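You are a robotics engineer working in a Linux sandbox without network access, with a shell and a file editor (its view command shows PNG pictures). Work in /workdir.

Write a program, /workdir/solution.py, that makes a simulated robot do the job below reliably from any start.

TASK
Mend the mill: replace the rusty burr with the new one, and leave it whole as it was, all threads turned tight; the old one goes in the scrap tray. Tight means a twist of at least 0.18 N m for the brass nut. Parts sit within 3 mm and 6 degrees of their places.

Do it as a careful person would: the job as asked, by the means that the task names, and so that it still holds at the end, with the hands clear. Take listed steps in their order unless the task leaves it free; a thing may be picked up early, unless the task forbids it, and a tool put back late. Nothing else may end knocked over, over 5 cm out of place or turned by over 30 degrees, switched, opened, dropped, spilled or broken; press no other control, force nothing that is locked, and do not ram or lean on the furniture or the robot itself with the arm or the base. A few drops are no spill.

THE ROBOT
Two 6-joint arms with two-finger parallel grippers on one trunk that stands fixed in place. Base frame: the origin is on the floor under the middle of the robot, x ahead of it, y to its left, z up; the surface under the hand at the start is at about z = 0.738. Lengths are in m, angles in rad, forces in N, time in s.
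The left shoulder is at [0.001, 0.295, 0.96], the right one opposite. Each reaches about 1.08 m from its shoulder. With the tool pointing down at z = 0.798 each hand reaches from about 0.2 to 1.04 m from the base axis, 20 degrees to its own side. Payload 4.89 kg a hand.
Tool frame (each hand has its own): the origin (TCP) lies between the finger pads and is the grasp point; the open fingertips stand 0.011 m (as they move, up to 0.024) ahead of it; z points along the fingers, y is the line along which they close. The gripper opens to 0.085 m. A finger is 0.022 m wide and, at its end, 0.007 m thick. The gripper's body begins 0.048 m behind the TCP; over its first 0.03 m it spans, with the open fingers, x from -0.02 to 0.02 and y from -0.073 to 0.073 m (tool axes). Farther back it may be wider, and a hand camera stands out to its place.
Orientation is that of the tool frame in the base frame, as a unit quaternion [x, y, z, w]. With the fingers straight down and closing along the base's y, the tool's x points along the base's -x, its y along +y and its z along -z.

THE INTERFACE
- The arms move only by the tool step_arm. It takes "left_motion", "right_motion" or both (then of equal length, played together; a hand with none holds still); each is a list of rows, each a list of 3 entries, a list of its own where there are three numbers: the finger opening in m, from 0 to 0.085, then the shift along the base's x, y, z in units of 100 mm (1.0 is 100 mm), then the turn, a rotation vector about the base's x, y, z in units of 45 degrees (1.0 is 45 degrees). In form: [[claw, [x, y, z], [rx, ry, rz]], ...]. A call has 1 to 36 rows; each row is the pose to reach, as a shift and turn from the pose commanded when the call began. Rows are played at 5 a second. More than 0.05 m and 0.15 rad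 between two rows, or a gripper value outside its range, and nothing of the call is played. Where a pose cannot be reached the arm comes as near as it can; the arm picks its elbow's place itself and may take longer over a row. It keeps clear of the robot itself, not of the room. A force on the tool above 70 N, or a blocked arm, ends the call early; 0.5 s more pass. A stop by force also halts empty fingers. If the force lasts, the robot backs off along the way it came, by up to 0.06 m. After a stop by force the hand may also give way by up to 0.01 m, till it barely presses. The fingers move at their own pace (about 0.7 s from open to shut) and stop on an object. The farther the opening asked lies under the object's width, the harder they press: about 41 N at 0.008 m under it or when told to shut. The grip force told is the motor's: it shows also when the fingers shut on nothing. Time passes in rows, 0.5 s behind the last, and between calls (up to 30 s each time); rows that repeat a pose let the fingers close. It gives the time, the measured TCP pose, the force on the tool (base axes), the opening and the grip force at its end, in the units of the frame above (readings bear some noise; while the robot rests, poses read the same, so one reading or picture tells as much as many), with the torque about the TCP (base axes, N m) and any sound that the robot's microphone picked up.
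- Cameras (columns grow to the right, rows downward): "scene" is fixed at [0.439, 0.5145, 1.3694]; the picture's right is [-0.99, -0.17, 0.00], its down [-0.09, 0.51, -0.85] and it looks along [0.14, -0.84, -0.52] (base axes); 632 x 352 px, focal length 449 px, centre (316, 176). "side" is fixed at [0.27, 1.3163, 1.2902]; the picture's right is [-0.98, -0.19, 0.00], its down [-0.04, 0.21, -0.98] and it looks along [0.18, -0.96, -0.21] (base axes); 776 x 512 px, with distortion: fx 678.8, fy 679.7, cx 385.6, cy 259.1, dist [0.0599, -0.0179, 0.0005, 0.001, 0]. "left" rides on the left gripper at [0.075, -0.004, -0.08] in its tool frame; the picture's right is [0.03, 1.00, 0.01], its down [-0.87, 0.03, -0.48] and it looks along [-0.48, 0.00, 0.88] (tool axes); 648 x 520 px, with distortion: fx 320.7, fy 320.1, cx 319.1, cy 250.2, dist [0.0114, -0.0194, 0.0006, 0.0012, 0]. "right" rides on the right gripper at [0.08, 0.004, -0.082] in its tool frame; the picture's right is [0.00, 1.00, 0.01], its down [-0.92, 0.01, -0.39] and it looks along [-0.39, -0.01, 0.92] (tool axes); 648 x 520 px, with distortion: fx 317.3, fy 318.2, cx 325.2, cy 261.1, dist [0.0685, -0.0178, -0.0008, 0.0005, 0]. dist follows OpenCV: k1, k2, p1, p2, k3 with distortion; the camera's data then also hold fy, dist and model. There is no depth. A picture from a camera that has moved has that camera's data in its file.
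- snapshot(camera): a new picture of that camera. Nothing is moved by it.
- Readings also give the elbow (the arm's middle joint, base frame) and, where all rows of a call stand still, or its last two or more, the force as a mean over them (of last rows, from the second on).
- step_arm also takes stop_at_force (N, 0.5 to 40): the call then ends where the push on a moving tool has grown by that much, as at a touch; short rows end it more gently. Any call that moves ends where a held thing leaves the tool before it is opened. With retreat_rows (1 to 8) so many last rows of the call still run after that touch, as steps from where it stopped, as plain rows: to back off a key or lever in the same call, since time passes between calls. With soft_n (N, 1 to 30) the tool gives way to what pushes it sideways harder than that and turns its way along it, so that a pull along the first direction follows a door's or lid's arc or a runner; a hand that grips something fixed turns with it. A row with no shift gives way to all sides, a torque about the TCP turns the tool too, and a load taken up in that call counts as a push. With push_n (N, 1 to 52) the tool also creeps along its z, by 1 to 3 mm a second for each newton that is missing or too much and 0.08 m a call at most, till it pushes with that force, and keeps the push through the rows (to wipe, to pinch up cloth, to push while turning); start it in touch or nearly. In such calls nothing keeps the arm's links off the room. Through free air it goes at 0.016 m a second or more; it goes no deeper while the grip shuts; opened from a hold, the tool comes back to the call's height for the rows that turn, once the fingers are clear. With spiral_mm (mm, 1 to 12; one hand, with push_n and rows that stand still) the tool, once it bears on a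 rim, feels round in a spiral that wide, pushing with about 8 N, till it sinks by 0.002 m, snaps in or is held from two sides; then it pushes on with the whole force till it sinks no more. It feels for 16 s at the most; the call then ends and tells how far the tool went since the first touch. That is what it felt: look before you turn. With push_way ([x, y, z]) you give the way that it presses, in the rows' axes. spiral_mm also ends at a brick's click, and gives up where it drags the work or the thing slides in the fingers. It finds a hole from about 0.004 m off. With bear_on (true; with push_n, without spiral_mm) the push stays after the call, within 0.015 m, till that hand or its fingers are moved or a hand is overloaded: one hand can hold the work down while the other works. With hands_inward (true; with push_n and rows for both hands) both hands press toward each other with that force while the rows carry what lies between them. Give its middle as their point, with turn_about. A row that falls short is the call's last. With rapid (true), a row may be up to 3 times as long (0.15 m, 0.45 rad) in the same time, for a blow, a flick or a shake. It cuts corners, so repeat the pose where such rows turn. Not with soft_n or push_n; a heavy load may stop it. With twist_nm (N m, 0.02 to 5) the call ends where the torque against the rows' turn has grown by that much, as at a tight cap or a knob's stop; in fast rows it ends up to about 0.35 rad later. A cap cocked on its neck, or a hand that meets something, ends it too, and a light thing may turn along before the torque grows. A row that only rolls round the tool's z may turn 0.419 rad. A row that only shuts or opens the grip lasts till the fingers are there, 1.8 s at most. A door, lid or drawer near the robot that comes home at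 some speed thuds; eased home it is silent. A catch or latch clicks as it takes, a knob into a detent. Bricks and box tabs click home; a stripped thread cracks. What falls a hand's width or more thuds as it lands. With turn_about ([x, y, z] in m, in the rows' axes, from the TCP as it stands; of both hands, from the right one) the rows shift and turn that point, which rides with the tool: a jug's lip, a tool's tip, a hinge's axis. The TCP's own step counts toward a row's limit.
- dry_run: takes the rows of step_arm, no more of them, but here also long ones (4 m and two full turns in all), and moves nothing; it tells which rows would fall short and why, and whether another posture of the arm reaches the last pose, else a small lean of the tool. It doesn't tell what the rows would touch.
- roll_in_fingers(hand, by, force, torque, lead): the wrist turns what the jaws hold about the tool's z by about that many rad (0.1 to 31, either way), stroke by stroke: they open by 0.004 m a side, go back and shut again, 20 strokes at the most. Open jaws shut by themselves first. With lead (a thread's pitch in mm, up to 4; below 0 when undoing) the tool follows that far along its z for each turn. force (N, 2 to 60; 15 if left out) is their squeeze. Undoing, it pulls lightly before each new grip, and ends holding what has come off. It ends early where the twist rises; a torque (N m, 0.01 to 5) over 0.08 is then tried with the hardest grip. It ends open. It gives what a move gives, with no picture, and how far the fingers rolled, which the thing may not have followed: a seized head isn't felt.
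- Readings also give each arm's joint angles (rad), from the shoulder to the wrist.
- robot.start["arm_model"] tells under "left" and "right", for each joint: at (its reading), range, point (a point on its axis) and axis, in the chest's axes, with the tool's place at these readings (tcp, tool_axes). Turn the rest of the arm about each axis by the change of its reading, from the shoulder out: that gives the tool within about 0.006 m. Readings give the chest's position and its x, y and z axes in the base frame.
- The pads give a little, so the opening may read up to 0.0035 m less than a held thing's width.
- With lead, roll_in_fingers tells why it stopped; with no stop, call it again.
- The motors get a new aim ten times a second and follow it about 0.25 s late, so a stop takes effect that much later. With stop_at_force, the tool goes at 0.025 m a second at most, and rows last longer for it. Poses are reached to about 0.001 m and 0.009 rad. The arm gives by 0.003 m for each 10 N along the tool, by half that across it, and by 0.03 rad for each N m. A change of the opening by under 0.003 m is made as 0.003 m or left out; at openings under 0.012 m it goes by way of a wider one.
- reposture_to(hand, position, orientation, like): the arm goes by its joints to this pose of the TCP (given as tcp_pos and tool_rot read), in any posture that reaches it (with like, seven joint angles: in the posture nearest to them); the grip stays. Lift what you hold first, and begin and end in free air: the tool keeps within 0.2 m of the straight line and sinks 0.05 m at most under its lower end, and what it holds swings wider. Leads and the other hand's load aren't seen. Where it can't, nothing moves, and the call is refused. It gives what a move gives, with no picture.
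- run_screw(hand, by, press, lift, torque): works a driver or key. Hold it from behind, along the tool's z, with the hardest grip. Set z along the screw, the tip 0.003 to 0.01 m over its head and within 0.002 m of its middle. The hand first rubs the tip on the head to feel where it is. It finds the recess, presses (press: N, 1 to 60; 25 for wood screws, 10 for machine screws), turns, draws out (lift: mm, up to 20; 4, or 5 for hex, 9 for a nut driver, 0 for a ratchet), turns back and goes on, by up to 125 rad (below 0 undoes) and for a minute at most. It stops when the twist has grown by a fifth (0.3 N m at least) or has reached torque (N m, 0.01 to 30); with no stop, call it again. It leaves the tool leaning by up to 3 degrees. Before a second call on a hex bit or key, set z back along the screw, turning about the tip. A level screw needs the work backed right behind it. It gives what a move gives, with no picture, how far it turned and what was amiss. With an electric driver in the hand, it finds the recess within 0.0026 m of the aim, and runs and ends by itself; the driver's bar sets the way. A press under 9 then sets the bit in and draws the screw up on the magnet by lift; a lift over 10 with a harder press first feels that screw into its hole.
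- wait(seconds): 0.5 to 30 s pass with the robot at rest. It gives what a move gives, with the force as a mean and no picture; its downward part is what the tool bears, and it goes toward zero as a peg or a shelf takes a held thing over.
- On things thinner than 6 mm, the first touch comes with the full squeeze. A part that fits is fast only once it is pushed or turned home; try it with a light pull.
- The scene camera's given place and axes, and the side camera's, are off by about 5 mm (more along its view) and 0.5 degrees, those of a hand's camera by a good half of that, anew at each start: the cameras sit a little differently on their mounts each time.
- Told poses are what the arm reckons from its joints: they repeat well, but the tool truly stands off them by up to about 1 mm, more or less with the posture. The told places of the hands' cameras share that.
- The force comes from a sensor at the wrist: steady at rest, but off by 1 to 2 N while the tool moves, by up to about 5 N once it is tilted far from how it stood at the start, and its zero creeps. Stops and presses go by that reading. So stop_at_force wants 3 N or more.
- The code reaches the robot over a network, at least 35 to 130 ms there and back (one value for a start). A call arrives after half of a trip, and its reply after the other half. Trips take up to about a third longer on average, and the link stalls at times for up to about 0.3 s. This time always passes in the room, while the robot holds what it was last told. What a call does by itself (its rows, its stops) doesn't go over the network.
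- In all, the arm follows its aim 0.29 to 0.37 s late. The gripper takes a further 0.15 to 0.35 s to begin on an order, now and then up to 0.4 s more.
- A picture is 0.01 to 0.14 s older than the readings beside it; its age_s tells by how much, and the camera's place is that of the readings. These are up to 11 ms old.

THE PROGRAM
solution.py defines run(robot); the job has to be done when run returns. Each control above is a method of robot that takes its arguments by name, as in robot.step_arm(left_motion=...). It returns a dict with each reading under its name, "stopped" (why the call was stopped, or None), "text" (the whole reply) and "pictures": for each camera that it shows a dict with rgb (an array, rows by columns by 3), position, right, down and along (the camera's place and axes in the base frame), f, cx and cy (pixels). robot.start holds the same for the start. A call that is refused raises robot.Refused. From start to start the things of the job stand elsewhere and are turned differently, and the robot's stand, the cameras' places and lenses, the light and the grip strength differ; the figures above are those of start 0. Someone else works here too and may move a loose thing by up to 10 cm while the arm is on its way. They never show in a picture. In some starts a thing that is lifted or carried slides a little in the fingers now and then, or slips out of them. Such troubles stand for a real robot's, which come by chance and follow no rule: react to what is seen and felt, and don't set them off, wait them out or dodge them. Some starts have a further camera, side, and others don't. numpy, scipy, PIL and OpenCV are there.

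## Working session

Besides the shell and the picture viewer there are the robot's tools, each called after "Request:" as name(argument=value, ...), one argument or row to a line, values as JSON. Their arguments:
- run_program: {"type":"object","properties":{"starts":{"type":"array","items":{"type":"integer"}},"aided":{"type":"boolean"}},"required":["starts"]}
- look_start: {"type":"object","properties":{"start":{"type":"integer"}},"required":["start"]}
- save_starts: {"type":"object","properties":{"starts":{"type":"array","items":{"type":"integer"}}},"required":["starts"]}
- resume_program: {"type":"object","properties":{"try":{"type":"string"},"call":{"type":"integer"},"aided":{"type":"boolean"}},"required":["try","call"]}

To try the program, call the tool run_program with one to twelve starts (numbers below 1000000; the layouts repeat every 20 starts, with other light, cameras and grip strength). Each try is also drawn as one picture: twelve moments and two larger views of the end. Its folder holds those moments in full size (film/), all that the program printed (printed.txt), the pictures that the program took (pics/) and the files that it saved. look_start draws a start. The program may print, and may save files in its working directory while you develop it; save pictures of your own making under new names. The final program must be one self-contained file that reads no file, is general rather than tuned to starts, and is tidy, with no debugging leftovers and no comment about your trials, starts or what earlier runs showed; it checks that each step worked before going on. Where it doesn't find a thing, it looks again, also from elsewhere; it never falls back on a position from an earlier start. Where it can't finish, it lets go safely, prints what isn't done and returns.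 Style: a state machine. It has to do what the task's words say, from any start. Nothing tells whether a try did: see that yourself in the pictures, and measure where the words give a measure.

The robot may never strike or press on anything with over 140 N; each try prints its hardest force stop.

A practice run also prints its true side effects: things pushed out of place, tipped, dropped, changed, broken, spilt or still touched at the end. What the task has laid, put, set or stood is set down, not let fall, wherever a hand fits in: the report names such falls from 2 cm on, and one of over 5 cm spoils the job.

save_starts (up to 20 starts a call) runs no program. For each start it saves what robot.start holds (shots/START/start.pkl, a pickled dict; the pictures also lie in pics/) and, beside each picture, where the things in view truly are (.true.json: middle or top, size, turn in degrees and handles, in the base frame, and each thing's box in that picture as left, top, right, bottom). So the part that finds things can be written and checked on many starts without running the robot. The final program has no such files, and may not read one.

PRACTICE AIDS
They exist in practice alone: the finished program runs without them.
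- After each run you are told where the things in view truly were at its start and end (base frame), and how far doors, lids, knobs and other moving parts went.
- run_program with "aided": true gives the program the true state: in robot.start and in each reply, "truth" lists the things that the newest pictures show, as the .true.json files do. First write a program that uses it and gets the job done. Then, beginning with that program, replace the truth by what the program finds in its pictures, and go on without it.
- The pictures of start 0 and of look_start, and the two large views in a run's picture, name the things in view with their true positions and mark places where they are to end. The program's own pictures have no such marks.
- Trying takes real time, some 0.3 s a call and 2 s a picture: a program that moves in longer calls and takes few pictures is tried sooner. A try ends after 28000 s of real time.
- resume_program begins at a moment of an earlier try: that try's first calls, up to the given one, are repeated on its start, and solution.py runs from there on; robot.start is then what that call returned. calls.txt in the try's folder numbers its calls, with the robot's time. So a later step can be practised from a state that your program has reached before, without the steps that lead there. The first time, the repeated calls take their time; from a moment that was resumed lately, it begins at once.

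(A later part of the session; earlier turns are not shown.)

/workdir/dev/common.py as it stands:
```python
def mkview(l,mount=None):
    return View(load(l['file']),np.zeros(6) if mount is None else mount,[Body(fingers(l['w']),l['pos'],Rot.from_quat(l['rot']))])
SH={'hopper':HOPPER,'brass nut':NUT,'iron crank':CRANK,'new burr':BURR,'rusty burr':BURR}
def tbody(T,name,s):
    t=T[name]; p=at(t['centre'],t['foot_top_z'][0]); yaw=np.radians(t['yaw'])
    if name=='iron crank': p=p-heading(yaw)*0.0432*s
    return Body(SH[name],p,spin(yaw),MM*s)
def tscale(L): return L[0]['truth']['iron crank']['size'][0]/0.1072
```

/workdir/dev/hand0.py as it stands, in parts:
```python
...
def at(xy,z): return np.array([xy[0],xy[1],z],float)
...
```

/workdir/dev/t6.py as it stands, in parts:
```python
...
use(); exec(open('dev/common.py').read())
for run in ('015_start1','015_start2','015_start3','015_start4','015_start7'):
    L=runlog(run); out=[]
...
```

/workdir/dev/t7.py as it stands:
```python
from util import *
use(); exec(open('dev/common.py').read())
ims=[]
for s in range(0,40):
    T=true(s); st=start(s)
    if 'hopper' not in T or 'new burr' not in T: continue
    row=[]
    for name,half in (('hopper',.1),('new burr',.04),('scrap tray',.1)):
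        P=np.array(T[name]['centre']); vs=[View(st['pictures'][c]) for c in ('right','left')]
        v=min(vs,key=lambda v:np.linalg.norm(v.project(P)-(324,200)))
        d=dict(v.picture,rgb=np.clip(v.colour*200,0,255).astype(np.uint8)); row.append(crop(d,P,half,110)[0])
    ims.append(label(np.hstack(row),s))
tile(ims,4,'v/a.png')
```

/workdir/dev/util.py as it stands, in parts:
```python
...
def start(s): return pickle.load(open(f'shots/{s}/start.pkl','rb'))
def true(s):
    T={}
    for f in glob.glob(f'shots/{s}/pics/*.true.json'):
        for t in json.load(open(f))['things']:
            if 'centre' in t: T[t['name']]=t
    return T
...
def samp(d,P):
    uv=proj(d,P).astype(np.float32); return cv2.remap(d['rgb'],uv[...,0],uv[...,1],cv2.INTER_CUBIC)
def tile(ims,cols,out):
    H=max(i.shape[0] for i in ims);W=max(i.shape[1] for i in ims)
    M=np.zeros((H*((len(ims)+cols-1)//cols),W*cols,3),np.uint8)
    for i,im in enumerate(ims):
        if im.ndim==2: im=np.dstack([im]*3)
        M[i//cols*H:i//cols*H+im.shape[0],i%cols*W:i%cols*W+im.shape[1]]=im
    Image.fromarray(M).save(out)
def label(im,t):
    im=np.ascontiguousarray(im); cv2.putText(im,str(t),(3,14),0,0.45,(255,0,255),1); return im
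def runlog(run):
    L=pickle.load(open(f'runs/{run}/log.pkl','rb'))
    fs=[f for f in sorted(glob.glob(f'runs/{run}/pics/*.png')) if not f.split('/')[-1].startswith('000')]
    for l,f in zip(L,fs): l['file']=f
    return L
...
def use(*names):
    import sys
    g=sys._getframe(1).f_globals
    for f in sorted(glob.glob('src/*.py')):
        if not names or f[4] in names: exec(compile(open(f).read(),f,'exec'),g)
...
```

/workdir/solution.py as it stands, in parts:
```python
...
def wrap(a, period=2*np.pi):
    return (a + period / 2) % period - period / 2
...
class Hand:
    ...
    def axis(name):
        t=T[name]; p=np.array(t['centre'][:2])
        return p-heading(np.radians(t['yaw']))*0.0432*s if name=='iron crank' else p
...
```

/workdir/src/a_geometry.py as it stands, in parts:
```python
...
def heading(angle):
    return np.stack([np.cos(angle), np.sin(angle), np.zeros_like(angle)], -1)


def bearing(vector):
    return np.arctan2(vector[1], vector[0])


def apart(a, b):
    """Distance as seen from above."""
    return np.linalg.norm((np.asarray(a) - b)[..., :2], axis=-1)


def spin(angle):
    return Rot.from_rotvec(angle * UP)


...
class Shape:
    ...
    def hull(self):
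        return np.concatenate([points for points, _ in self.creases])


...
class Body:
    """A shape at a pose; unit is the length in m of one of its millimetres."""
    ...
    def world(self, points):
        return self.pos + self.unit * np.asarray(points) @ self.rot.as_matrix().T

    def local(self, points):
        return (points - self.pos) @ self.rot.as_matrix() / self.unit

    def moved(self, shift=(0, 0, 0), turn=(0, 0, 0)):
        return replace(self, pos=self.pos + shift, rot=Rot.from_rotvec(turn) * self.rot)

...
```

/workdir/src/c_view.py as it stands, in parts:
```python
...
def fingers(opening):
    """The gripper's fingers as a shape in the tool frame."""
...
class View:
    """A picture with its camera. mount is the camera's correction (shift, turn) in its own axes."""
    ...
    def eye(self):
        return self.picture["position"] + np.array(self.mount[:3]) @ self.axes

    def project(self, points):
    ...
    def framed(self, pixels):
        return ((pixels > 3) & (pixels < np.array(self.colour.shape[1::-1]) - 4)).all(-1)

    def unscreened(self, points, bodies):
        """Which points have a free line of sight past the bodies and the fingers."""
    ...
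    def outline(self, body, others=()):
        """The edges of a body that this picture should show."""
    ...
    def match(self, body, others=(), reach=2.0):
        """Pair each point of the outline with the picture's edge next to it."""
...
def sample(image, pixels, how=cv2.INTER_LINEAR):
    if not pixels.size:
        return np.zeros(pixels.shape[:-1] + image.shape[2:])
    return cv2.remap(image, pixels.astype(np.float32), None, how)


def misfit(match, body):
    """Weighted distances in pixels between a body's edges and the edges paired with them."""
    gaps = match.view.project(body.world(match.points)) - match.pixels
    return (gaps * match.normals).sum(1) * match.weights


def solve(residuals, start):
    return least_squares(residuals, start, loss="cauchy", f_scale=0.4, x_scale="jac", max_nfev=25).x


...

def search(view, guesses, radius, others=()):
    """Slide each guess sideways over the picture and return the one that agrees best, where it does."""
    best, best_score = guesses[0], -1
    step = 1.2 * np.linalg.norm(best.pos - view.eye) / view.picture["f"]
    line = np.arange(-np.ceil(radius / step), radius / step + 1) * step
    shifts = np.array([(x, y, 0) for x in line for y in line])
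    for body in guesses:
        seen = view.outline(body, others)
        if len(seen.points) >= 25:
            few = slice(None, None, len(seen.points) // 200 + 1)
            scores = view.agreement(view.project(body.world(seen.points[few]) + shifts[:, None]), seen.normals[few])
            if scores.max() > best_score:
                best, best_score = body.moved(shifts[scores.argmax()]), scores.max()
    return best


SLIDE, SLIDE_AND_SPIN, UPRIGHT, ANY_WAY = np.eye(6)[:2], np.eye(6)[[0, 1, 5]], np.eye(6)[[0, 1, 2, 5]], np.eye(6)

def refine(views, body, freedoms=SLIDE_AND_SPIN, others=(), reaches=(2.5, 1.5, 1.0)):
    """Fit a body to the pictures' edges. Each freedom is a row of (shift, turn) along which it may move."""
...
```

View /workdir/v/a.png

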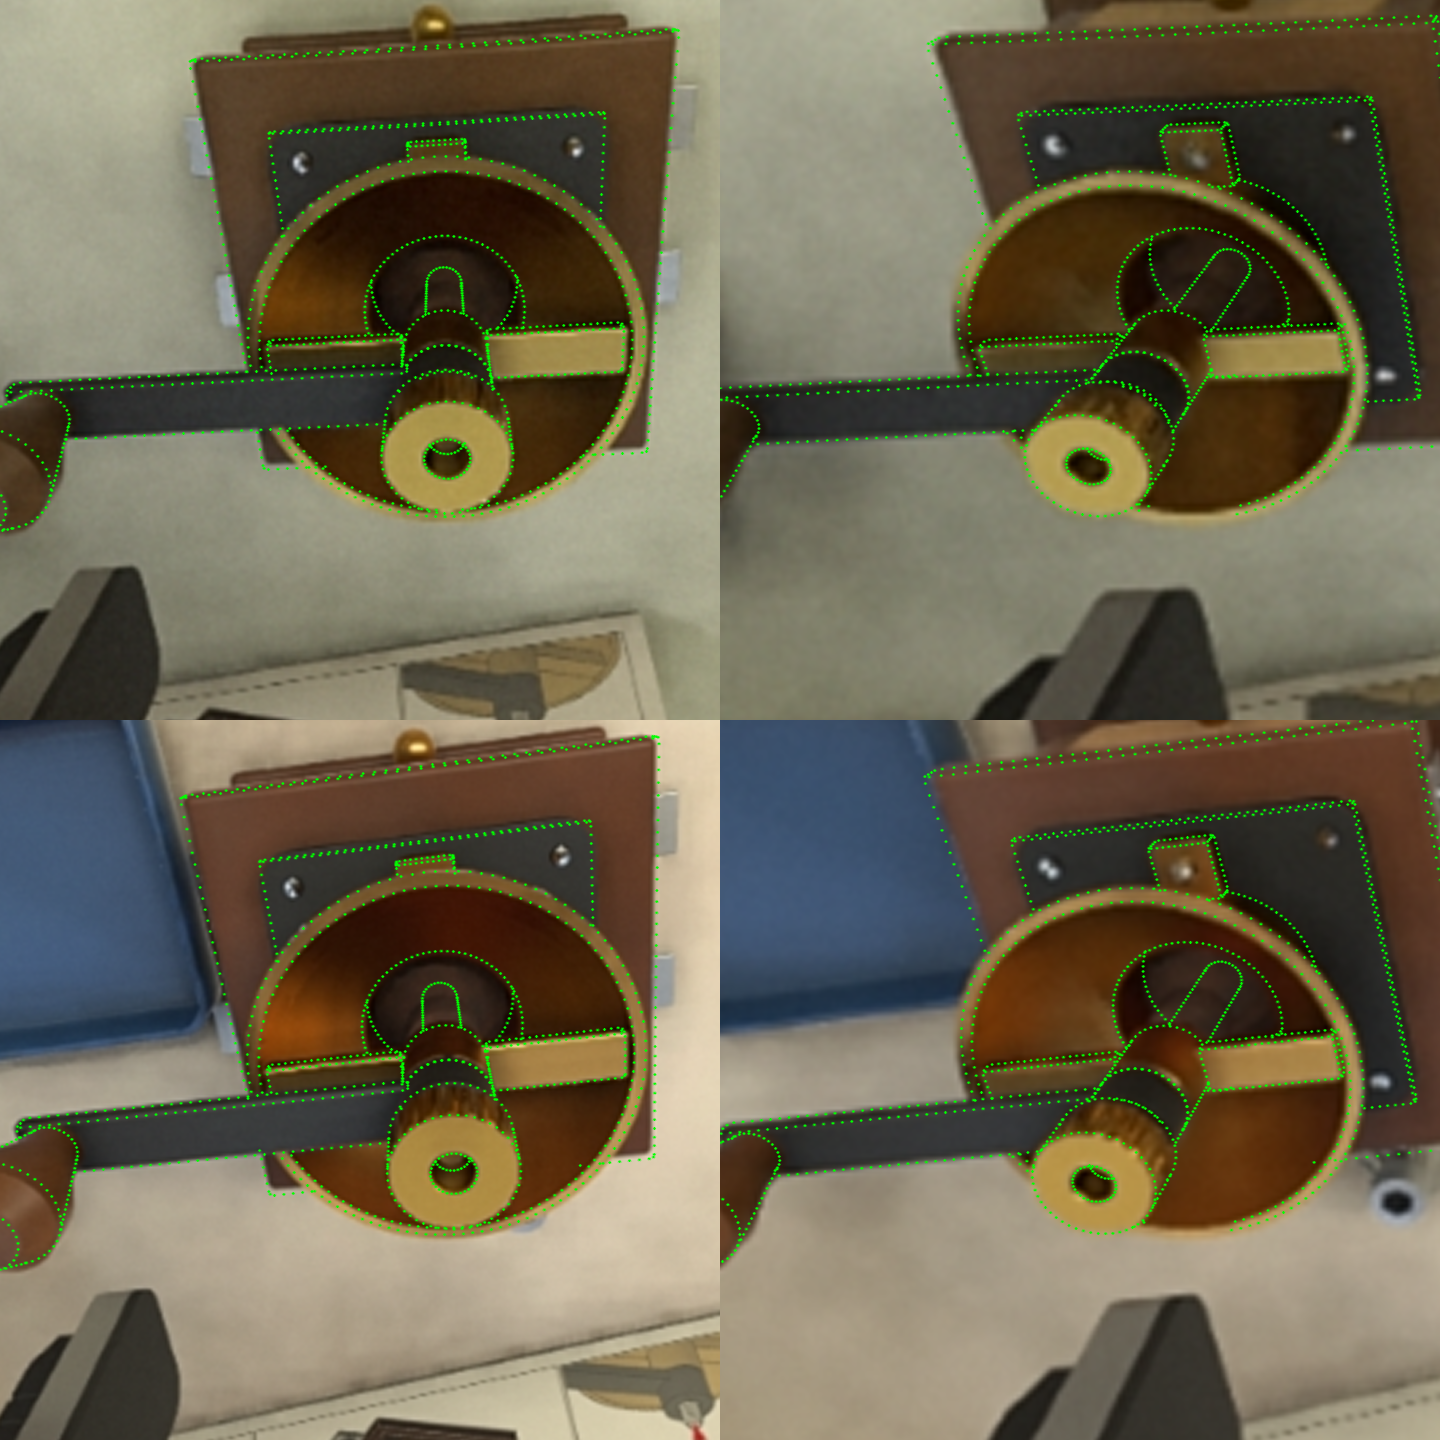

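```bash
cd /workdir && rm v/a.png; sed -i "s/            if 'centre' in t: T\[t\['name'\]\]=t/            if 'centre' in t: T[t['name']]=t\n            elif 'top' in t: T.setdefault(t['name'],dict(t,centre=t['top']))/" dev/util.py && sed -i "s/        P=np.array(T\[name\]/        if name not in T: continue\n        P=np.array(T[name]/" dev/t7.py && python3 dev/t7.py
```

```text
(no output)
```

View /workdir/v/a.png

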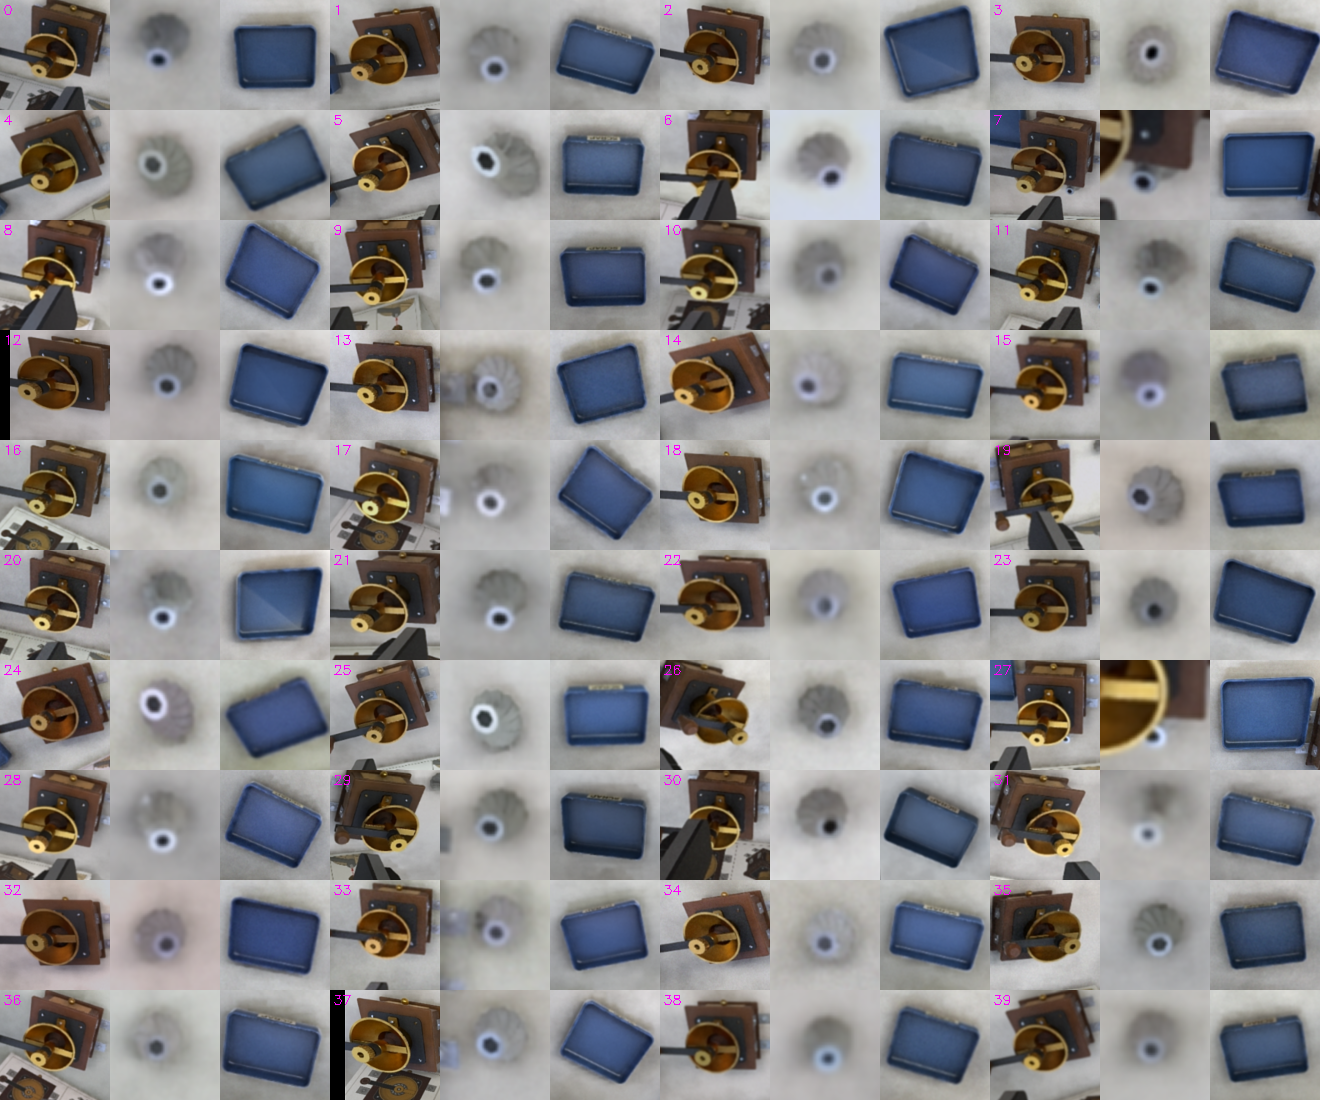

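```bash
cd /workdir && cat > src/d_find.py <<'E'


# ---------------------------------------------------------------- colours and maps


def ramp(value, low, high):
    return np.clip((value - low) / (high - low), 0, 1)


def brass(r, g, b):
    return ramp((g - b) / (r + 0.08), 0.15, 0.27) * (r > g)


def brown(r, g, b):
    return ramp((r - g) / (r + 0.08), 0.08, 0.2) * (1 - ramp((g - b) / (r + 0.08), 0.22, 0.34))


def blue(r, g, b):
    return ramp((b - r) / (b + 0.08), 0.12, 0.22) * (b > g)


def dark(r, g, b):
    return ramp(-np.log(np.maximum(r, b) + 0.05), -0.2, 1.3)


def bare(r, g, b):
    """The table top: light, colourless and smooth."""
    light = (r + g + b) / 3
    smooth = ndimage.gaussian_gradient_magnitude(light, 1.2) < 0.018
    return smooth & (light > 0.45) & (np.ptp([r, g, b], axis=0) < 0.2 * light)


class Grid:
    """Square cells over a patch of the table."""

    def __init__(self, centre, half, cell):
        line = np.arange(-half, half, cell)
        self.cell = cell
        self.points = at(centre, 0) + np.stack(np.broadcast_arrays(line[:, None], line, 0), -1)

    def paint(self, view, tone, z):
        """A picture's tone laid out on the level plane at z, and the cells that the picture covers."""
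        pixels = view.project(self.points + z * UP)
        return sample(tone(*cv2.split(view.colour)).astype(np.float32), pixels), view.framed(pixels)

    def room(self, free):
        """Each cell's distance from the nearest one that is not free."""
        return ndimage.distance_transform_edt(np.pad(free, 1))[1:-1, 1:-1] * self.cell

    def read(self, layer, points):
        cells = np.round((points - self.points[0, 0]) / self.cell).astype(int).clip(0, len(layer) - 1)
        return layer[cells[..., 0], cells[..., 1]]


def spots(views, tone, z, radius, centre, half, allowed=lambda points: True, count=6):
    """The places at height z where the pictures show a round patch of a tone, the clearest first."""
    grid = Grid(centre, half, max(radius / 5, 1.6 * MM))
    size = radius / grid.cell
    ring = np.round(1.6 * size * heading(np.arange(12) * np.pi / 6)[:, :2]).astype(int)
    total, covering = 0, 1
    for view in views:
        layer, covered = grid.paint(view, tone, z)
        layer = cv2.GaussianBlur(layer, (0, 0), 0.25 * size)
        around = np.sort([np.roll(layer, step, (0, 1)) for step in ring], 0)[-2]
        total += np.sqrt((cv2.GaussianBlur(layer, (0, 0), 0.35 * size) - around - 0.03).clip(0, 1)) * covered
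        covering += covered
    clear = cv2.GaussianBlur(total / covering, (0, 0), 0.3 * size)
    peaks = (clear == ndimage.maximum_filter(clear, int(3 * size))) & (clear > 0.02) & allowed(grid.points)
    return (grid.points[peaks] + z * UP)[np.argsort(-clear[peaks])][:count]
E
cat > dev/t8.py <<'E'
from util import *
import time
use(); exec(open('dev/common.py').read())
ims=[]; out=[]
def rank(S,P,tol):
    d=apart(S,np.array(P)) if len(S) else [1]
    return '%d/%2.0f'%(np.argmin(d),min(d)*1e3) if min(d)<tol else ' -- '
t0=time.time()
for s in range(0,40):
    T=true(s); st=start(s); V={c:View(p) for c,p in st['pictures'].items()}; H=[V['left'],V['right']]; c=np.array(T['hopper']['centre'])
    tb=T['new burr']['foot_top_z'][0]
    g=Grid(c,0.55,0.004); free=np.any([(l>0.99)&cv for l,cv in (g.paint(v,bare,tb) for v in H)],0)
    free=g.room(g.room(free)<0.03)<0.03; near=g.room(~free)<0.03
    out.append('%2d %s %s %s'%(s,rank(spots(V.values(),brass,0.738+0.12,0.045,(0.6,0),0.5),c,0.04),rank(spots(H,dark,tb+0.036,0.005,c,0.4,lambda p:g.read(near,p)),T['new burr']['centre'],0.015),rank(spots(H,blue,tb+0.015,0.06,c,0.5),T['scrap tray']['centre'],0.05)))
    if s%2==0 and s<24 :
        im=np.max([samp(v.picture,g.points+tb*UP) for v in H],0); im[free]=im[free]*(0.7,1,0.7); ims.append(label(im[::-1,::-1],s))
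for i in range(0,40,4): print(' | '.join(out[i:i+4]))
print(time.time()-t0); tile(ims,4,'v/a.png')
E
python3 dev/t8.py
```

```text
 0 0/ 2 3/ 4 0/16 |  1 1/16 0/ 4 0/13 |  2 0/ 9 0/ 4 0/10 |  3 0/14 0/ 3 0/13
 4 0/ 7 0/ 2 0/ 7 |  5 0/ 3 0/ 4 0/13 |  6 0/ 7 0/ 2 0/ 6 |  7 0/ 5  --  0/11
 8 0/ 7  --  0/13 |  9 0/12 0/ 5 0/ 5 | 10 0/ 8  --  0/ 5 | 11 0/ 3  --  0/11
12 0/ 8 0/ 7 0/ 8 | 13 0/ 4  --  0/ 6 | 14 0/ 7 0/ 3 0/ 7 | 15 0/ 2 0/ 5 0/ 7
16 0/ 5 0/ 3 0/ 9 | 17 0/ 4 1/10 0/ 7 | 18 0/ 4 0/ 4 0/12 | 19 0/10 0/ 5 1/15
20 0/ 8 0/ 1 0/12 | 21 0/13 0/ 3 0/ 6 | 22 0/ 4 2/ 4 0/18 | 23 0/ 6 0/ 2 0/ 8
24 1/ 7 0/ 5 0/ 7 | 25 0/ 3 0/ 3 0/13 | 26 0/10  --  0/ 6 | 27 0/ 5  --  0/10
28 0/ 7 0/ 4 0/ 2 | 29 0/13 0/ 2 0/11 | 30 0/ 8 0/ 6 0/ 5 | 31 0/ 3 0/ 3 0/11
32 0/ 4 0/ 5 0/ 6 | 33 0/10 0/ 4 0/ 6 | 34 0/ 8 0/ 4 0/ 7 | 35 0/10 0/ 3 0/ 9
36 0/ 5 0/11 0/ 6 | 37 0/11 0/ 6 0/ 5 | 38 0/ 4 3/ 2 0/13 | 39 0/ 6 0/ 3 0/15
7.753115177154541
```

View /workdir/v/a.png

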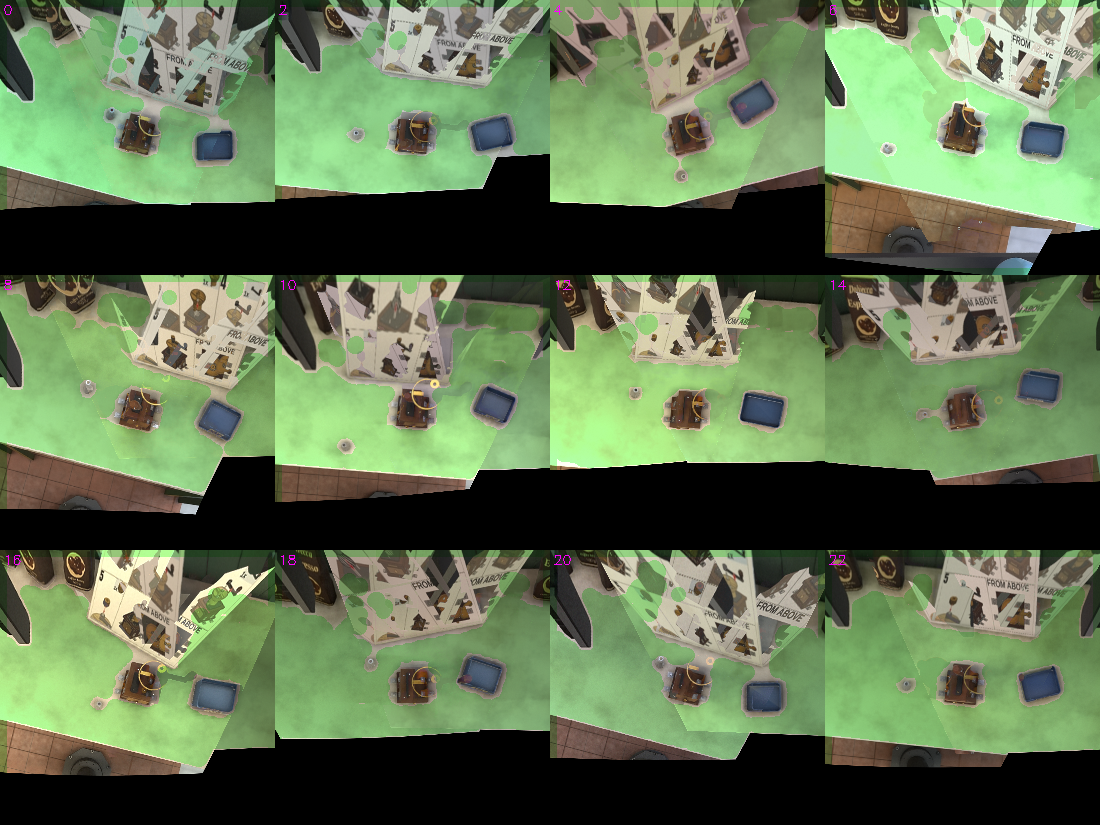

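```bash
cd /workdir && python3 - <<'E'
s=open('src/c_view.py').read()
a=s.index("def search("); b=s.index("SLIDE, SLIDE_AND_SPIN")
s=s[:a]+'''def sideways(radius, step=0.6 * MM):
    line = np.arange(-round(radius / step), round(radius / step) + 1) * step
    return np.array([(x, y, 0) for x in line for y in line])


def search(views, guesses, shifts, others=()):
    """Try each guess at each shift and return the body that agrees best with the pictures."""
    best, best_total = guesses[0], -1
    for body in guesses:
        totals, count = np.zeros(len(shifts)), 0
        for view in views:
            points, _, normals = view.outline(body, others)
            if len(points):
                few = slice(None, None, len(points) // 200 + 1)
                totals += view.agreement(view.project(body.world(points[few]) + shifts[:, None]), normals[few]) * len(points)
                count += len(points)
        totals /= max(count, 40)
        if totals.max() > best_total:
            best, best_total = body.moved(shifts[totals.argmax()]), totals.max()
    return best


'''+s[b:]
s+='''

def adjust(views, build, guess, spread):
    """Fit the numbers from which build makes its bodies together with the mount that the views share."""
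    mount, bodies = views[0].mount, build(guess)

    def matches(view, bodies, reach):
        return [(i, view.match(body, bodies[:i] + bodies[i + 1:], reach)) for i, body in enumerate(bodies)]

    def residuals(numbers):
        mount[:] = numbers[-6:]
        bodies = build(numbers[:-6])
        return np.concatenate([misfit(match, bodies[i]) for i, match in pairs] + [0.1 * (numbers - prior) / spreads] * 25)

    pairs = []
    for view in views:
        shift = search([view], bodies[:1], sideways(0.02, MM), bodies[1:]).pos - bodies[0].pos
        pairs += matches(view, [body.moved(shift) for body in bodies], 2.5)
    prior, spreads = np.r_[guess, np.zeros(6)], np.r_[spread, [3 * MM] * 3, [0.005] * 3]
    numbers = solve(residuals, np.r_[guess, mount])
    for reach in (2.0, 1.4, 1.0):
        mount[:] = numbers[-6:]
        pairs = [pair for view in views for pair in matches(view, build(numbers[:-6]), reach)]
        numbers = solve(residuals, numbers)
    mount[:] = numbers[-6:]
    return numbers[:-6]
'''
open('src/c_view.py','w').write(s)
E
cat > src/e_parts.py <<'E'


# ---------------------------------------------------------------- parts

# A way of lying, and the patch of colour by which it is spotted: its place on the part and its radius, in mm.
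Lie = namedtuple("Lie", "tilt tone mark radius")


@dataclass(frozen=True, eq=False)
class Part:
    name: str
    shape: Shape
    seat: float         # height of its foot over the mill's plate, mm
    grip: float         # height of the fingertips over its foot, mm
    neck: float         # its width there, mm
    period: float       # it looks the same after a turn by this angle
    guesses: int        # turns to try within one period
    grip_turns: tuple   # yaws of the tool against the part
    lies: tuple


STANDING = Rot.identity()
ANY_TURN = tuple(np.arange(24) * np.pi / 12)
NEW = Part("new burr", BURR, 0, 25.5, 18.7, np.pi / 3, 4, ANY_TURN, (Lie(STANDING, dark, (0, 0, 36), 5),))
RUSTY = replace(NEW, name="rusty burr", lies=(Lie(STANDING, brown, (0, 0, 15), 18),))
BOWL = Part("hopper", HOPPER, 0, 48, 20.7, np.pi, 36, (0, np.pi), (Lie(STANDING, brass, (0, 0, 46), 45),))
HANDLE = Part("crank", CRANK, 66.6, 5.8, 20.7, 2 * np.pi, 120, (np.pi / 2, -np.pi / 2),
              (Lie(STANDING, brown, (85.3, 0, 28), 11),))
CAP = Part("brass nut", NUT, 79.8, 3.5, 24.6, 0.01, 1, ANY_TURN, (Lie(STANDING, brass, (0, 0, 12), 13),))
WORN, MENDED = [RUSTY, BOWL, HANDLE, CAP], [NEW, BOWL, HANDLE, CAP]
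E
cat > src/f_hand.py <<'E'


# ---------------------------------------------------------------- hands


class Trouble(Exception):
    """A step did not go as it should."""


TIP = 0.024  # from the TCP to the ends of nearly shut fingers
DOWN = Rot.from_quat([0, 1, 0, 0])


def attitude(yaw, pitch=0.0):
    """At yaw 0 the camera is on the robot's side; pitch leans the wrist away from the camera."""
    return Rot.from_euler("ZY", [yaw, pitch]) * DOWN


class Hand:
    """One arm, moved by poses in the base frame."""

    SPAN, SIDE_STEP, WRIST_STEP, TOOL_LENGTH = 0.805, 0.133, 0.1, 0.242
    SWING = 2.6  # how far the wrist is rolled to either side of its middle

    def __init__(self, robot, side):
        self.robot, self.side = robot, side
        self.outward = 1 if side == "left" else -1
        self.base = np.add(robot.start["chest position"], robot.start["arm_model"][side]["point"][0])
        self.home = self.base + (0.27, 0.17 * self.outward, 0.18)
        self.mount = np.zeros(6)
        self.yaw = self.pitch = 0.0
        self.held_width = None
        self.read(robot.start)
        self.take_as_commanded()
        self.claw = min(self.width, 0.085)

    def read(self, reply):
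        self.pos = np.array(reply[self.side + "_tcp_pos"])
        self.rot = Rot.from_quat(reply[self.side + "_tool_rot"])
        self.twist = reply[self.side + "_wrist_torque"][2]
        self.width = reply[self.side + "_gripper_width"]

    def take_as_commanded(self):
        self.aim, self.aim_rot = self.pos, self.rot
        self.yaw += wrap(bearing(self.rot.apply([0, 1, 0])) - np.pi / 2 - self.yaw)

    def look(self):
        picture = self.robot.snapshot(camera=self.side)["pictures"][self.side]
        return View(picture, self.mount, [Body(fingers(self.width), self.pos, self.rot)])

    def reaches(self, points):
        distance = apart(points, self.base)
        out = np.sqrt(np.maximum(distance ** 2 - self.SIDE_STEP ** 2, 0)) - self.WRIST_STEP
        return (distance > 0.27) & (np.hypot(out, points[..., 2] + self.TOOL_LENGTH - self.base[2]) < self.SPAN)

    def within_reach(self, point):
        """The point, or the first one on the way from there to the hand's home that it can reach."""
        way = np.linspace(point, at(self.home, point[2]), 100)
        return way[self.reaches(way).argmax()]

    def middle_yaw(self, point):
        """The tool's yaw over a point with the wrist in the middle of its range."""
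        return bearing(point - self.base) + self.outward * np.arcsin(self.SIDE_STEP / max(apart(point, self.base), 0.2))

    def wound(self, yaw, point, period=2 * np.pi):
        middle = self.middle_yaw(point)
        return middle + wrap(yaw - middle, period)

    def play(self, poses, **options):
        """One call of rows; true if it was ended by the force or twist that the options name."""
        rows = [[self.claw, ((pos - self.aim) * 10).tolist(), ((rot * self.aim_rot.inv()).as_rotvec() * 4 / np.pi).tolist()]
                for pos, rot in poses]
        reply = self.robot.step_arm(**{self.side + "_motion": rows}, **options)
        self.read(reply)
        self.aim, self.aim_rot = poses[-1]
        stop, pushing = reply["stopped"] or "", "push_n" in options
        astray = np.linalg.norm(self.pos - self.aim) > 0.01 or (self.rot * self.aim_rot.inv()).magnitude() > 0.08
        if stop or astray or pushing:
            self.take_as_commanded()
        if self.held_width and ("left the tool" in stop or self.width < self.held_width - 6 * MM):
            self.held_width = None
            raise Trouble("it slipped out of the fingers")
        if (stop and not options) or (astray and not stop and not pushing):
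            raise Trouble(stop or "the arm fell short")
        return bool(stop)

    def move(self, pos=None, yaw=None, pitch=None, claw=None, step=0.04, turn=0.13, hold=0, **options):
        """Go straight to a pose in rows of the given step and turn; true if stopped on the way."""
        self.claw = self.claw if claw is None else claw
        start = np.r_[self.aim, self.yaw, self.pitch]
        end = np.r_[self.aim if pos is None else pos, self.yaw if yaw is None else yaw, self.pitch if pitch is None else pitch]
        shift, swing = np.linalg.norm((end - start)[:3]), np.linalg.norm((end - start)[3:])
        count = int(np.ceil(max(shift / step, swing / turn, 1)))
        path = [*np.linspace(start, end, count + 1)[1:], *[end] * hold]
        per_call = int(min(36, 3 * count / (swing + 1e-6)))
        for first in range(0, len(path), per_call):
            stretch = path[first:first + per_call]
            if self.play([(pose[:3], attitude(*pose[3:])) for pose in stretch], **options):
                return True
            self.yaw, self.pitch = stretch[-1][3:]
        return False

    def fly(self, *pose, **how):
        """Move through free air, where the reading at the end shows what the arm takes as commanded."""
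        self.move(*pose, hold=2, **how)
        self.aim = (self.aim + self.pos) / 2
        self.aim_rot = Rot.concatenate([self.aim_rot, self.rot]).mean()

    def travel(self, point, yaw, pitch=0.0, claw=None):
        """Rise to the point's height first, then go over to it."""
        if self.aim[2] < point[2] - 3 * MM:
            self.move(at(self.aim, point[2]), step=0.025)
        self.fly(point, yaw, pitch, claw=claw)

    def feel(self, point, force=6, step=0.002):
        """Move gently toward a point until something bears twice at the same place; true if it does."""
        last = None
        while self.move(point, step=step, stop_at_force=force):
            if last is not None and np.linalg.norm(point - self.pos) > np.linalg.norm(point - last) - 0.7 * MM:
                return True
            last = self.pos
        return False

    def spiral(self):
        self.play([(self.aim, self.aim_rot)] * 3, push_n=6, spiral_mm=2)

    def grip(self, width, slack=2.5 * MM):
        self.move(claw=width - 12 * MM, hold=3)
        if abs(self.width - width) > slack:
            raise Trouble("the fingers did not close on it")
        self.held_width = self.width

    def release(self, by=16 * MM):
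        self.held_width = None
        self.move(claw=min(self.width + by, 0.085), hold=2)
E
cat > src/g_job.py <<'E'


# ---------------------------------------------------------------- the job

ROUGH_TABLE = 0.738
BOX_HEIGHT, SHAFT_TIP, MILL_TOP, NUT_HEIGHT, TRAY_FLOOR = 74, 88, 104, 17, 4  # mm
LEAD = 1.25 * MM * Hand.SWING / np.pi  # how far one stroke of the wrist drives the nut
TIGHT, TIGHT_ENOUGH = 0.33, 0.24       # N m
SEEN = 0.3                             # least agreement of a part's edges with the pictures
TRIES = 8                              # visits of one state for one part


class Job:
    """The state machine. Each state is a method that returns the next one."""

    def __init__(self, robot):
        self.robot = robot
        self.right, self.left = Hand(robot, "right"), Hand(robot, "left")
        self.hand = self.right
        self.mill = self.tray = self.grid = self.bare = None
        self.stack = list(WORN)  # the parts on the shaft, from the bottom up
        self.where = {}          # each part's pose as last seen
        self.part = None         # the part being dealt with
        self.hold = None         # its pose in the tool frame
        self.scrapped = self.tight = False

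    def run(self):
        state, visits = self.find_mill, Counter()
        while state:
            visits[state, self.part] += 1
            if visits[state, self.part] > TRIES:
                return self.give_up()
            try:
                state = state()
            except (Trouble, self.robot.Refused) as trouble:
                print(f"{state.__name__}, {self.part.name if self.part else 'mill'}: {trouble}")
                state = self.recover
        print("The mill is mended and the rusty burr is in the scrap tray.")

    # ------------------------------------------------------------ what is where

    @property
    def table(self):
        return self.level(-BOX_HEIGHT)

    def level(self, height):
        return self.mill.pos[2] + height * self.mill.unit

    def cruise(self, part=None):
        """The height at which the fingers, and a part in them, pass over the mill."""
        return self.level(MILL_TOP + 14 + (part.grip if part else 0)) + TIP

    def seat(self, part):
        return replace(self.mill, shape=part.shape, pos=at(self.mill.pos, self.level(part.seat)))

    def surroundings(self):
        """The mill and all parts but the one being dealt with."""
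        return [self.mill, replace(self.mill, shape=SHAFT)] + [body for part, body in self.where.items() if part is not self.part]

    def held(self):
        hand = self.hand
        return replace(self.hold, pos=hand.pos + hand.rot.apply(self.hold.pos), rot=hand.rot * self.hold.rot)

    def note_hold(self, body):
        back = self.hand.rot.inv()
        self.hold = replace(body, pos=back.apply(body.pos - self.hand.pos), rot=back * body.rot)

    def tool_for(self, pos, yaw, pitch=0.0):
        """Where the TCP must be for the held part's foot to be at pos."""
        return pos - attitude(yaw, pitch).apply(self.hold.pos)

    def fitting_yaw(self, turn, point):
        """The tool's yaw that turns a part as on the mill, if it is gripped at the given turn."""
        period = 2 * np.pi if self.part is BOWL else self.part.period
        return self.hand.wound(self.mill.yaw + turn, point, period)

    # ------------------------------------------------------------ looking

    def look_from(self, point, yaw, claw=0.085):
        point = self.hand.within_reach(point)
        self.hand.travel(point, self.hand.wound(yaw, point), claw=claw)
        return self.hand.look()

    def overviews(self):
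        """Pictures of the table from one place after another around the mill."""
        for right, back, turn in ((140, -90, 0), (-160, -90, 0), (-150, 40, -1.2), (150, 40, 1.2), (-330, -60, 0), (330, -60, 0)):
            yield self.look_from(at(self.mill.world([right, back, 0]), self.table + 0.34), self.mill.yaw + np.pi / 2 + turn)

    def recognise(self, view, body, radius, turns=(0,)):
        """The part near the pose at which it is expected, or None."""
        others = self.surroundings()
        body = search([view], [body.moved(turn=turn * UP) for turn in turns], sideways(radius), others)
        body = refine([view], body, others=others)
        return body if score([view], body, others) > SEEN else None

    def on_shaft(self, view, part, others):
        """The part as it sits on the shaft, at whatever height, or None."""
        seat = self.seat(part)
        turns = wrap(np.arange(part.guesses) * part.period / part.guesses, part.period)
        heights = np.arange(-1, SHAFT_TIP - part.seat + 2, 0.5)[:, None] * seat.unit * UP
        body = search([view], [seat.moved(turn=turn * UP) for turn in turns], heights, others)
        body = refine([view], body, np.eye(6)[[2, 5]], others)
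        return body if score([view], body, others) > SEEN else None

    def locate(self, part, views):
        """The loose part anywhere in the pictures, or None."""
        others, unit = self.surroundings(), self.mill.unit
        on_table = self.grid.room(~self.bare) < 0.06

        def allowed(points):
            taken = [apart(points, body.pos) < 0.025 for body in others]
            return self.grid.read(on_table, points) & ~np.any(taken, 0)

        best, best_score = None, SEEN
        for lie in part.lies:
            height = lie.tilt.apply(lie.mark)[2] - lie.tilt.apply(part.shape.hull)[:, 2].min()
            for spot in spots(views, lie.tone, self.table + height * unit, lie.radius * unit, self.mill.pos, 0.5, allowed):
                showing = [view for view in views if view.framed(view.project(spot)) and view.unscreened(spot[None], others)[0]]
                showing = sorted(showing, key=lambda view: np.linalg.norm(view.eye - spot))[:3]
                rots = [spin(turn) * lie.tilt for turn in np.arange(part.guesses) * part.period / part.guesses]
                guesses = [Body(part.shape, spot - unit * rot.apply(lie.mark), rot, unit) for rot in rots]
                body = search(showing[:1], guesses, sideways((4 + lie.radius / 4) * MM, MM), others)
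                body = refine(showing, body, others=others, reaches=(1.5, 1.0))
                agreement = score(showing, body, others)
                if agreement > best_score:
                    best, best_score = body, agreement
        return best

    def see_tray(self, views, near):
        """The middle of the blue tray, or None."""
        grid = Grid(near, 0.55, 3 * MM)
        layers, covered = np.array([grid.paint(view, blue, self.table + 0.02) for view in views]).swapaxes(0, 1)
        patches, count = ndimage.label((layers * covered).sum(0) > 0.5 * np.maximum(covered.sum(0), 1))
        on_table = self.grid.room(~self.bare) < 0.1
        for patch in np.argsort(-np.bincount(patches.ravel())[1:])[:3] + 1:
            centre, size, _ = cv2.minAreaRect(grid.points[patches == patch][:, :2].astype(np.float32))
            if 0.08 < min(size) and max(size) < 0.22 and self.grid.read(on_table, at(centre, 0)):
                return at(centre, self.table + TRAY_FLOOR * MM)
        return None

    # ------------------------------------------------------------ states: getting to know the table

    def find_mill(self):
        """Look for the brass hopper, and take its crank's direction as the mill's."""
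        self.left.travel(self.left.home, 0)
        views = [View(picture) for picture in self.robot.start["pictures"].values()]
        for y in (-0.1, 0.15, -0.35):
            views.append(self.look_from(np.array([0.5, y, ROUGH_TABLE + 0.39]), 0))
            for spot in spots(views, brass, ROUGH_TABLE + 0.12, 0.045, (0.6, 0), 0.5, count=3):
                view = self.look_from(at(spot - (0.02, 0, 0), ROUGH_TABLE + 0.36), 0)
                bowl = Body(HOPPER, at(spot, ROUGH_TABLE + BOX_HEIGHT * MM), STANDING)
                bowl = search([view], [replace(bowl, unit=size * MM) for size in (0.92, 0.96, 1, 1.04, 1.08)], sideways(0.03, MM))
                cranks = [replace(bowl, shape=CRANK, pos=bowl.world(HANDLE.seat * UP), rot=spin(turn))
                          for turn in np.radians(range(0, 360, 2))]
                crank = search([view], cranks, sideways(MM, MM))
                bowl = replace(bowl, rot=crank.rot)
                if score([view], bowl, [crank]) > 0.2 and score([view], crank) > 0.15:
                    self.mill = replace(bowl, shape=BOX)
                    return self.measure_mill
        raise Trouble("it is not to be seen")

    def measure_mill(self):
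        """Fit the mill and the camera's mount to pictures from all round, and feel for its height."""
        def build(numbers):
            x, y, z, yaw, unit, slack, sag, play = numbers
            self.mill = Body(BOX, np.array([x, y, z]), spin(yaw), unit)
            crank = self.seat(HANDLE).moved(turn=self.mill.rot.apply([0, sag, play]))
            return [self.seat(BOWL), crank, self.seat(CAP).moved(slack * UP), self.mill]

        hand, views = self.right, []
        numbers = np.r_[self.mill.pos, self.mill.yaw, self.mill.unit, 0, 0, 0]
        for round_of_views in (((60, -50, 240, 0), (-100, -50, 240, 0)), ((0, 0, 155, -2.1), (0, 0, 155, 0), (0, 0, 155, 2.1))):
            for *place, turn in round_of_views:
                views.append(self.look_from(self.mill.world(place), hand.middle_yaw(self.mill.pos) + turn))
            numbers = adjust(views, build, numbers, [0.02, 0.02, 0.02, 0.1, 0.05 * MM, 2 * MM, 0.05, 0.05])
            bodies = build(numbers)
            if min(score(views, body, bodies) for body in bodies[:3]) < SEEN:
                self.mill = None
                raise Trouble("the pictures of it do not agree")
        top = bodies[2].world(NUT_HEIGHT * UP) + TIP * UP
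        hand.fly(top + 0.02 * UP, hand.middle_yaw(top), claw=0.0)
        if not hand.feel(top - 0.015 * UP, force=5, step=MM):
            raise Trouble("the fingers did not meet the nut")
        correction = (hand.pos[2] - top[2]) * UP
        numbers[:3] += correction
        hand.mount[:3] += views[0].axes @ correction
        self.where = dict(zip(WORN[1:], build(numbers)))
        self.where[RUSTY] = self.seat(RUSTY)
        return self.map_table

    def map_table(self):
        """Find the bare parts of the table, the tray and the new burr."""
        grid = self.grid = Grid(self.mill.pos, 0.6, 4 * MM)
        views, seen_bare = [], False
        for view in self.overviews():
            views.append(view)
            layer, covered = grid.paint(view, bare, self.table)
            patches, _ = ndimage.label(grid.room(grid.room((layer > 0.99) & covered) < 0.02) < 0.02)
            seen_bare |= (patches > 0) & (np.bincount(patches.ravel())[patches] * grid.cell ** 2 > 0.04)
            patches, _ = ndimage.label(seen_bare)
            self.bare = seen_bare & (patches == np.bincount(patches[seen_bare], minlength=1).argmax())
            if len(views) >= 4:
                self.tray, burr = self.see_tray(views, self.mill.pos), self.locate(NEW, views)
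                if self.tray is not None and burr:
                    self.where[NEW] = burr
                    return self.choose
        raise Trouble("the scrap tray or the new burr is not to be seen")

    # ------------------------------------------------------------ states: choosing and fetching

    def choose(self):
        """Take the mill apart down to the rusty burr, scrap that, and build the mill up again."""
        if RUSTY in self.stack:
            self.part = self.stack[-1]
            return self.unscrew if self.part is CAP else self.pick
        if not self.scrapped:
            self.part = RUSTY
        elif self.stack != MENDED:
            self.part = MENDED[len(self.stack)]
        else:
            return self.inspect if self.tight else self.screw
        return self.pick

    def use(self, hand):
        if hand is not self.hand:
            self.hand.travel(self.hand.home, 0)
            self.hand = hand
        if not hand.mount.any():
            views = [self.look_from(self.mill.world([0, 0, 190]), hand.middle_yaw(self.mill.pos) + turn) for turn in (-1, 1)]
            adjust(views, lambda _: [self.mill] + [self.where[part] for part in self.stack], [], [])

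    def crowding(self, tcp, yaw, opening):
        """How close the hand would come to the things around it on its way down to tcp."""
        gap = opening / MM / 2
        rim = [(x, side * y, z) for x, y, z in ((11, gap + 8, 24), (-11, gap + 8, 24), (13, gap + 22, 5), (-13, gap + 22, 5),
                                               (20, 68, -30), (-20, 68, -30), (-42, 15, -65), (42, 15, -65),
                                               (75, 30, -60), (105, 25, -60)) for side in (-1, 1)]
        rim = tcp + attitude(yaw).apply(rim) * MM
        things = np.concatenate([body.world(body.shape.hull) for body in self.surroundings()])
        gaps = np.hypot(apart(rim[:, None], things), np.maximum(rim[:, None, 2] - things[:, 2], 0)).min(1)
        off_bare = self.grid.read(self.grid.room(~self.bare), rim)
        return ramp(-gaps.min(), -0.03, 0) + 3 * off_bare.max()

    def grip_yaw(self, body, tcp, opening):
        """The yaw with most room for the hand, of those that the wrist can bring onto the mill."""
        hand = self.hand

        def cost(turn):
            yaw = hand.wound(body.yaw + turn, tcp)
            here = abs(yaw - hand.middle_yaw(tcp))
            there = abs(self.fitting_yaw(turn, self.mill.pos) - hand.middle_yaw(self.mill.pos))
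            return self.crowding(tcp, yaw, opening) + 0.02 * here + 9 * (here > 2.9) + 0.5 * (there > hand.SWING)

        return hand.wound(body.yaw + min(self.part.grip_turns, key=cost), tcp)

    def grip_point(self, body):
        return body.world(self.part.grip * UP) + TIP * UP

    def straddle(self, yaw, opening):
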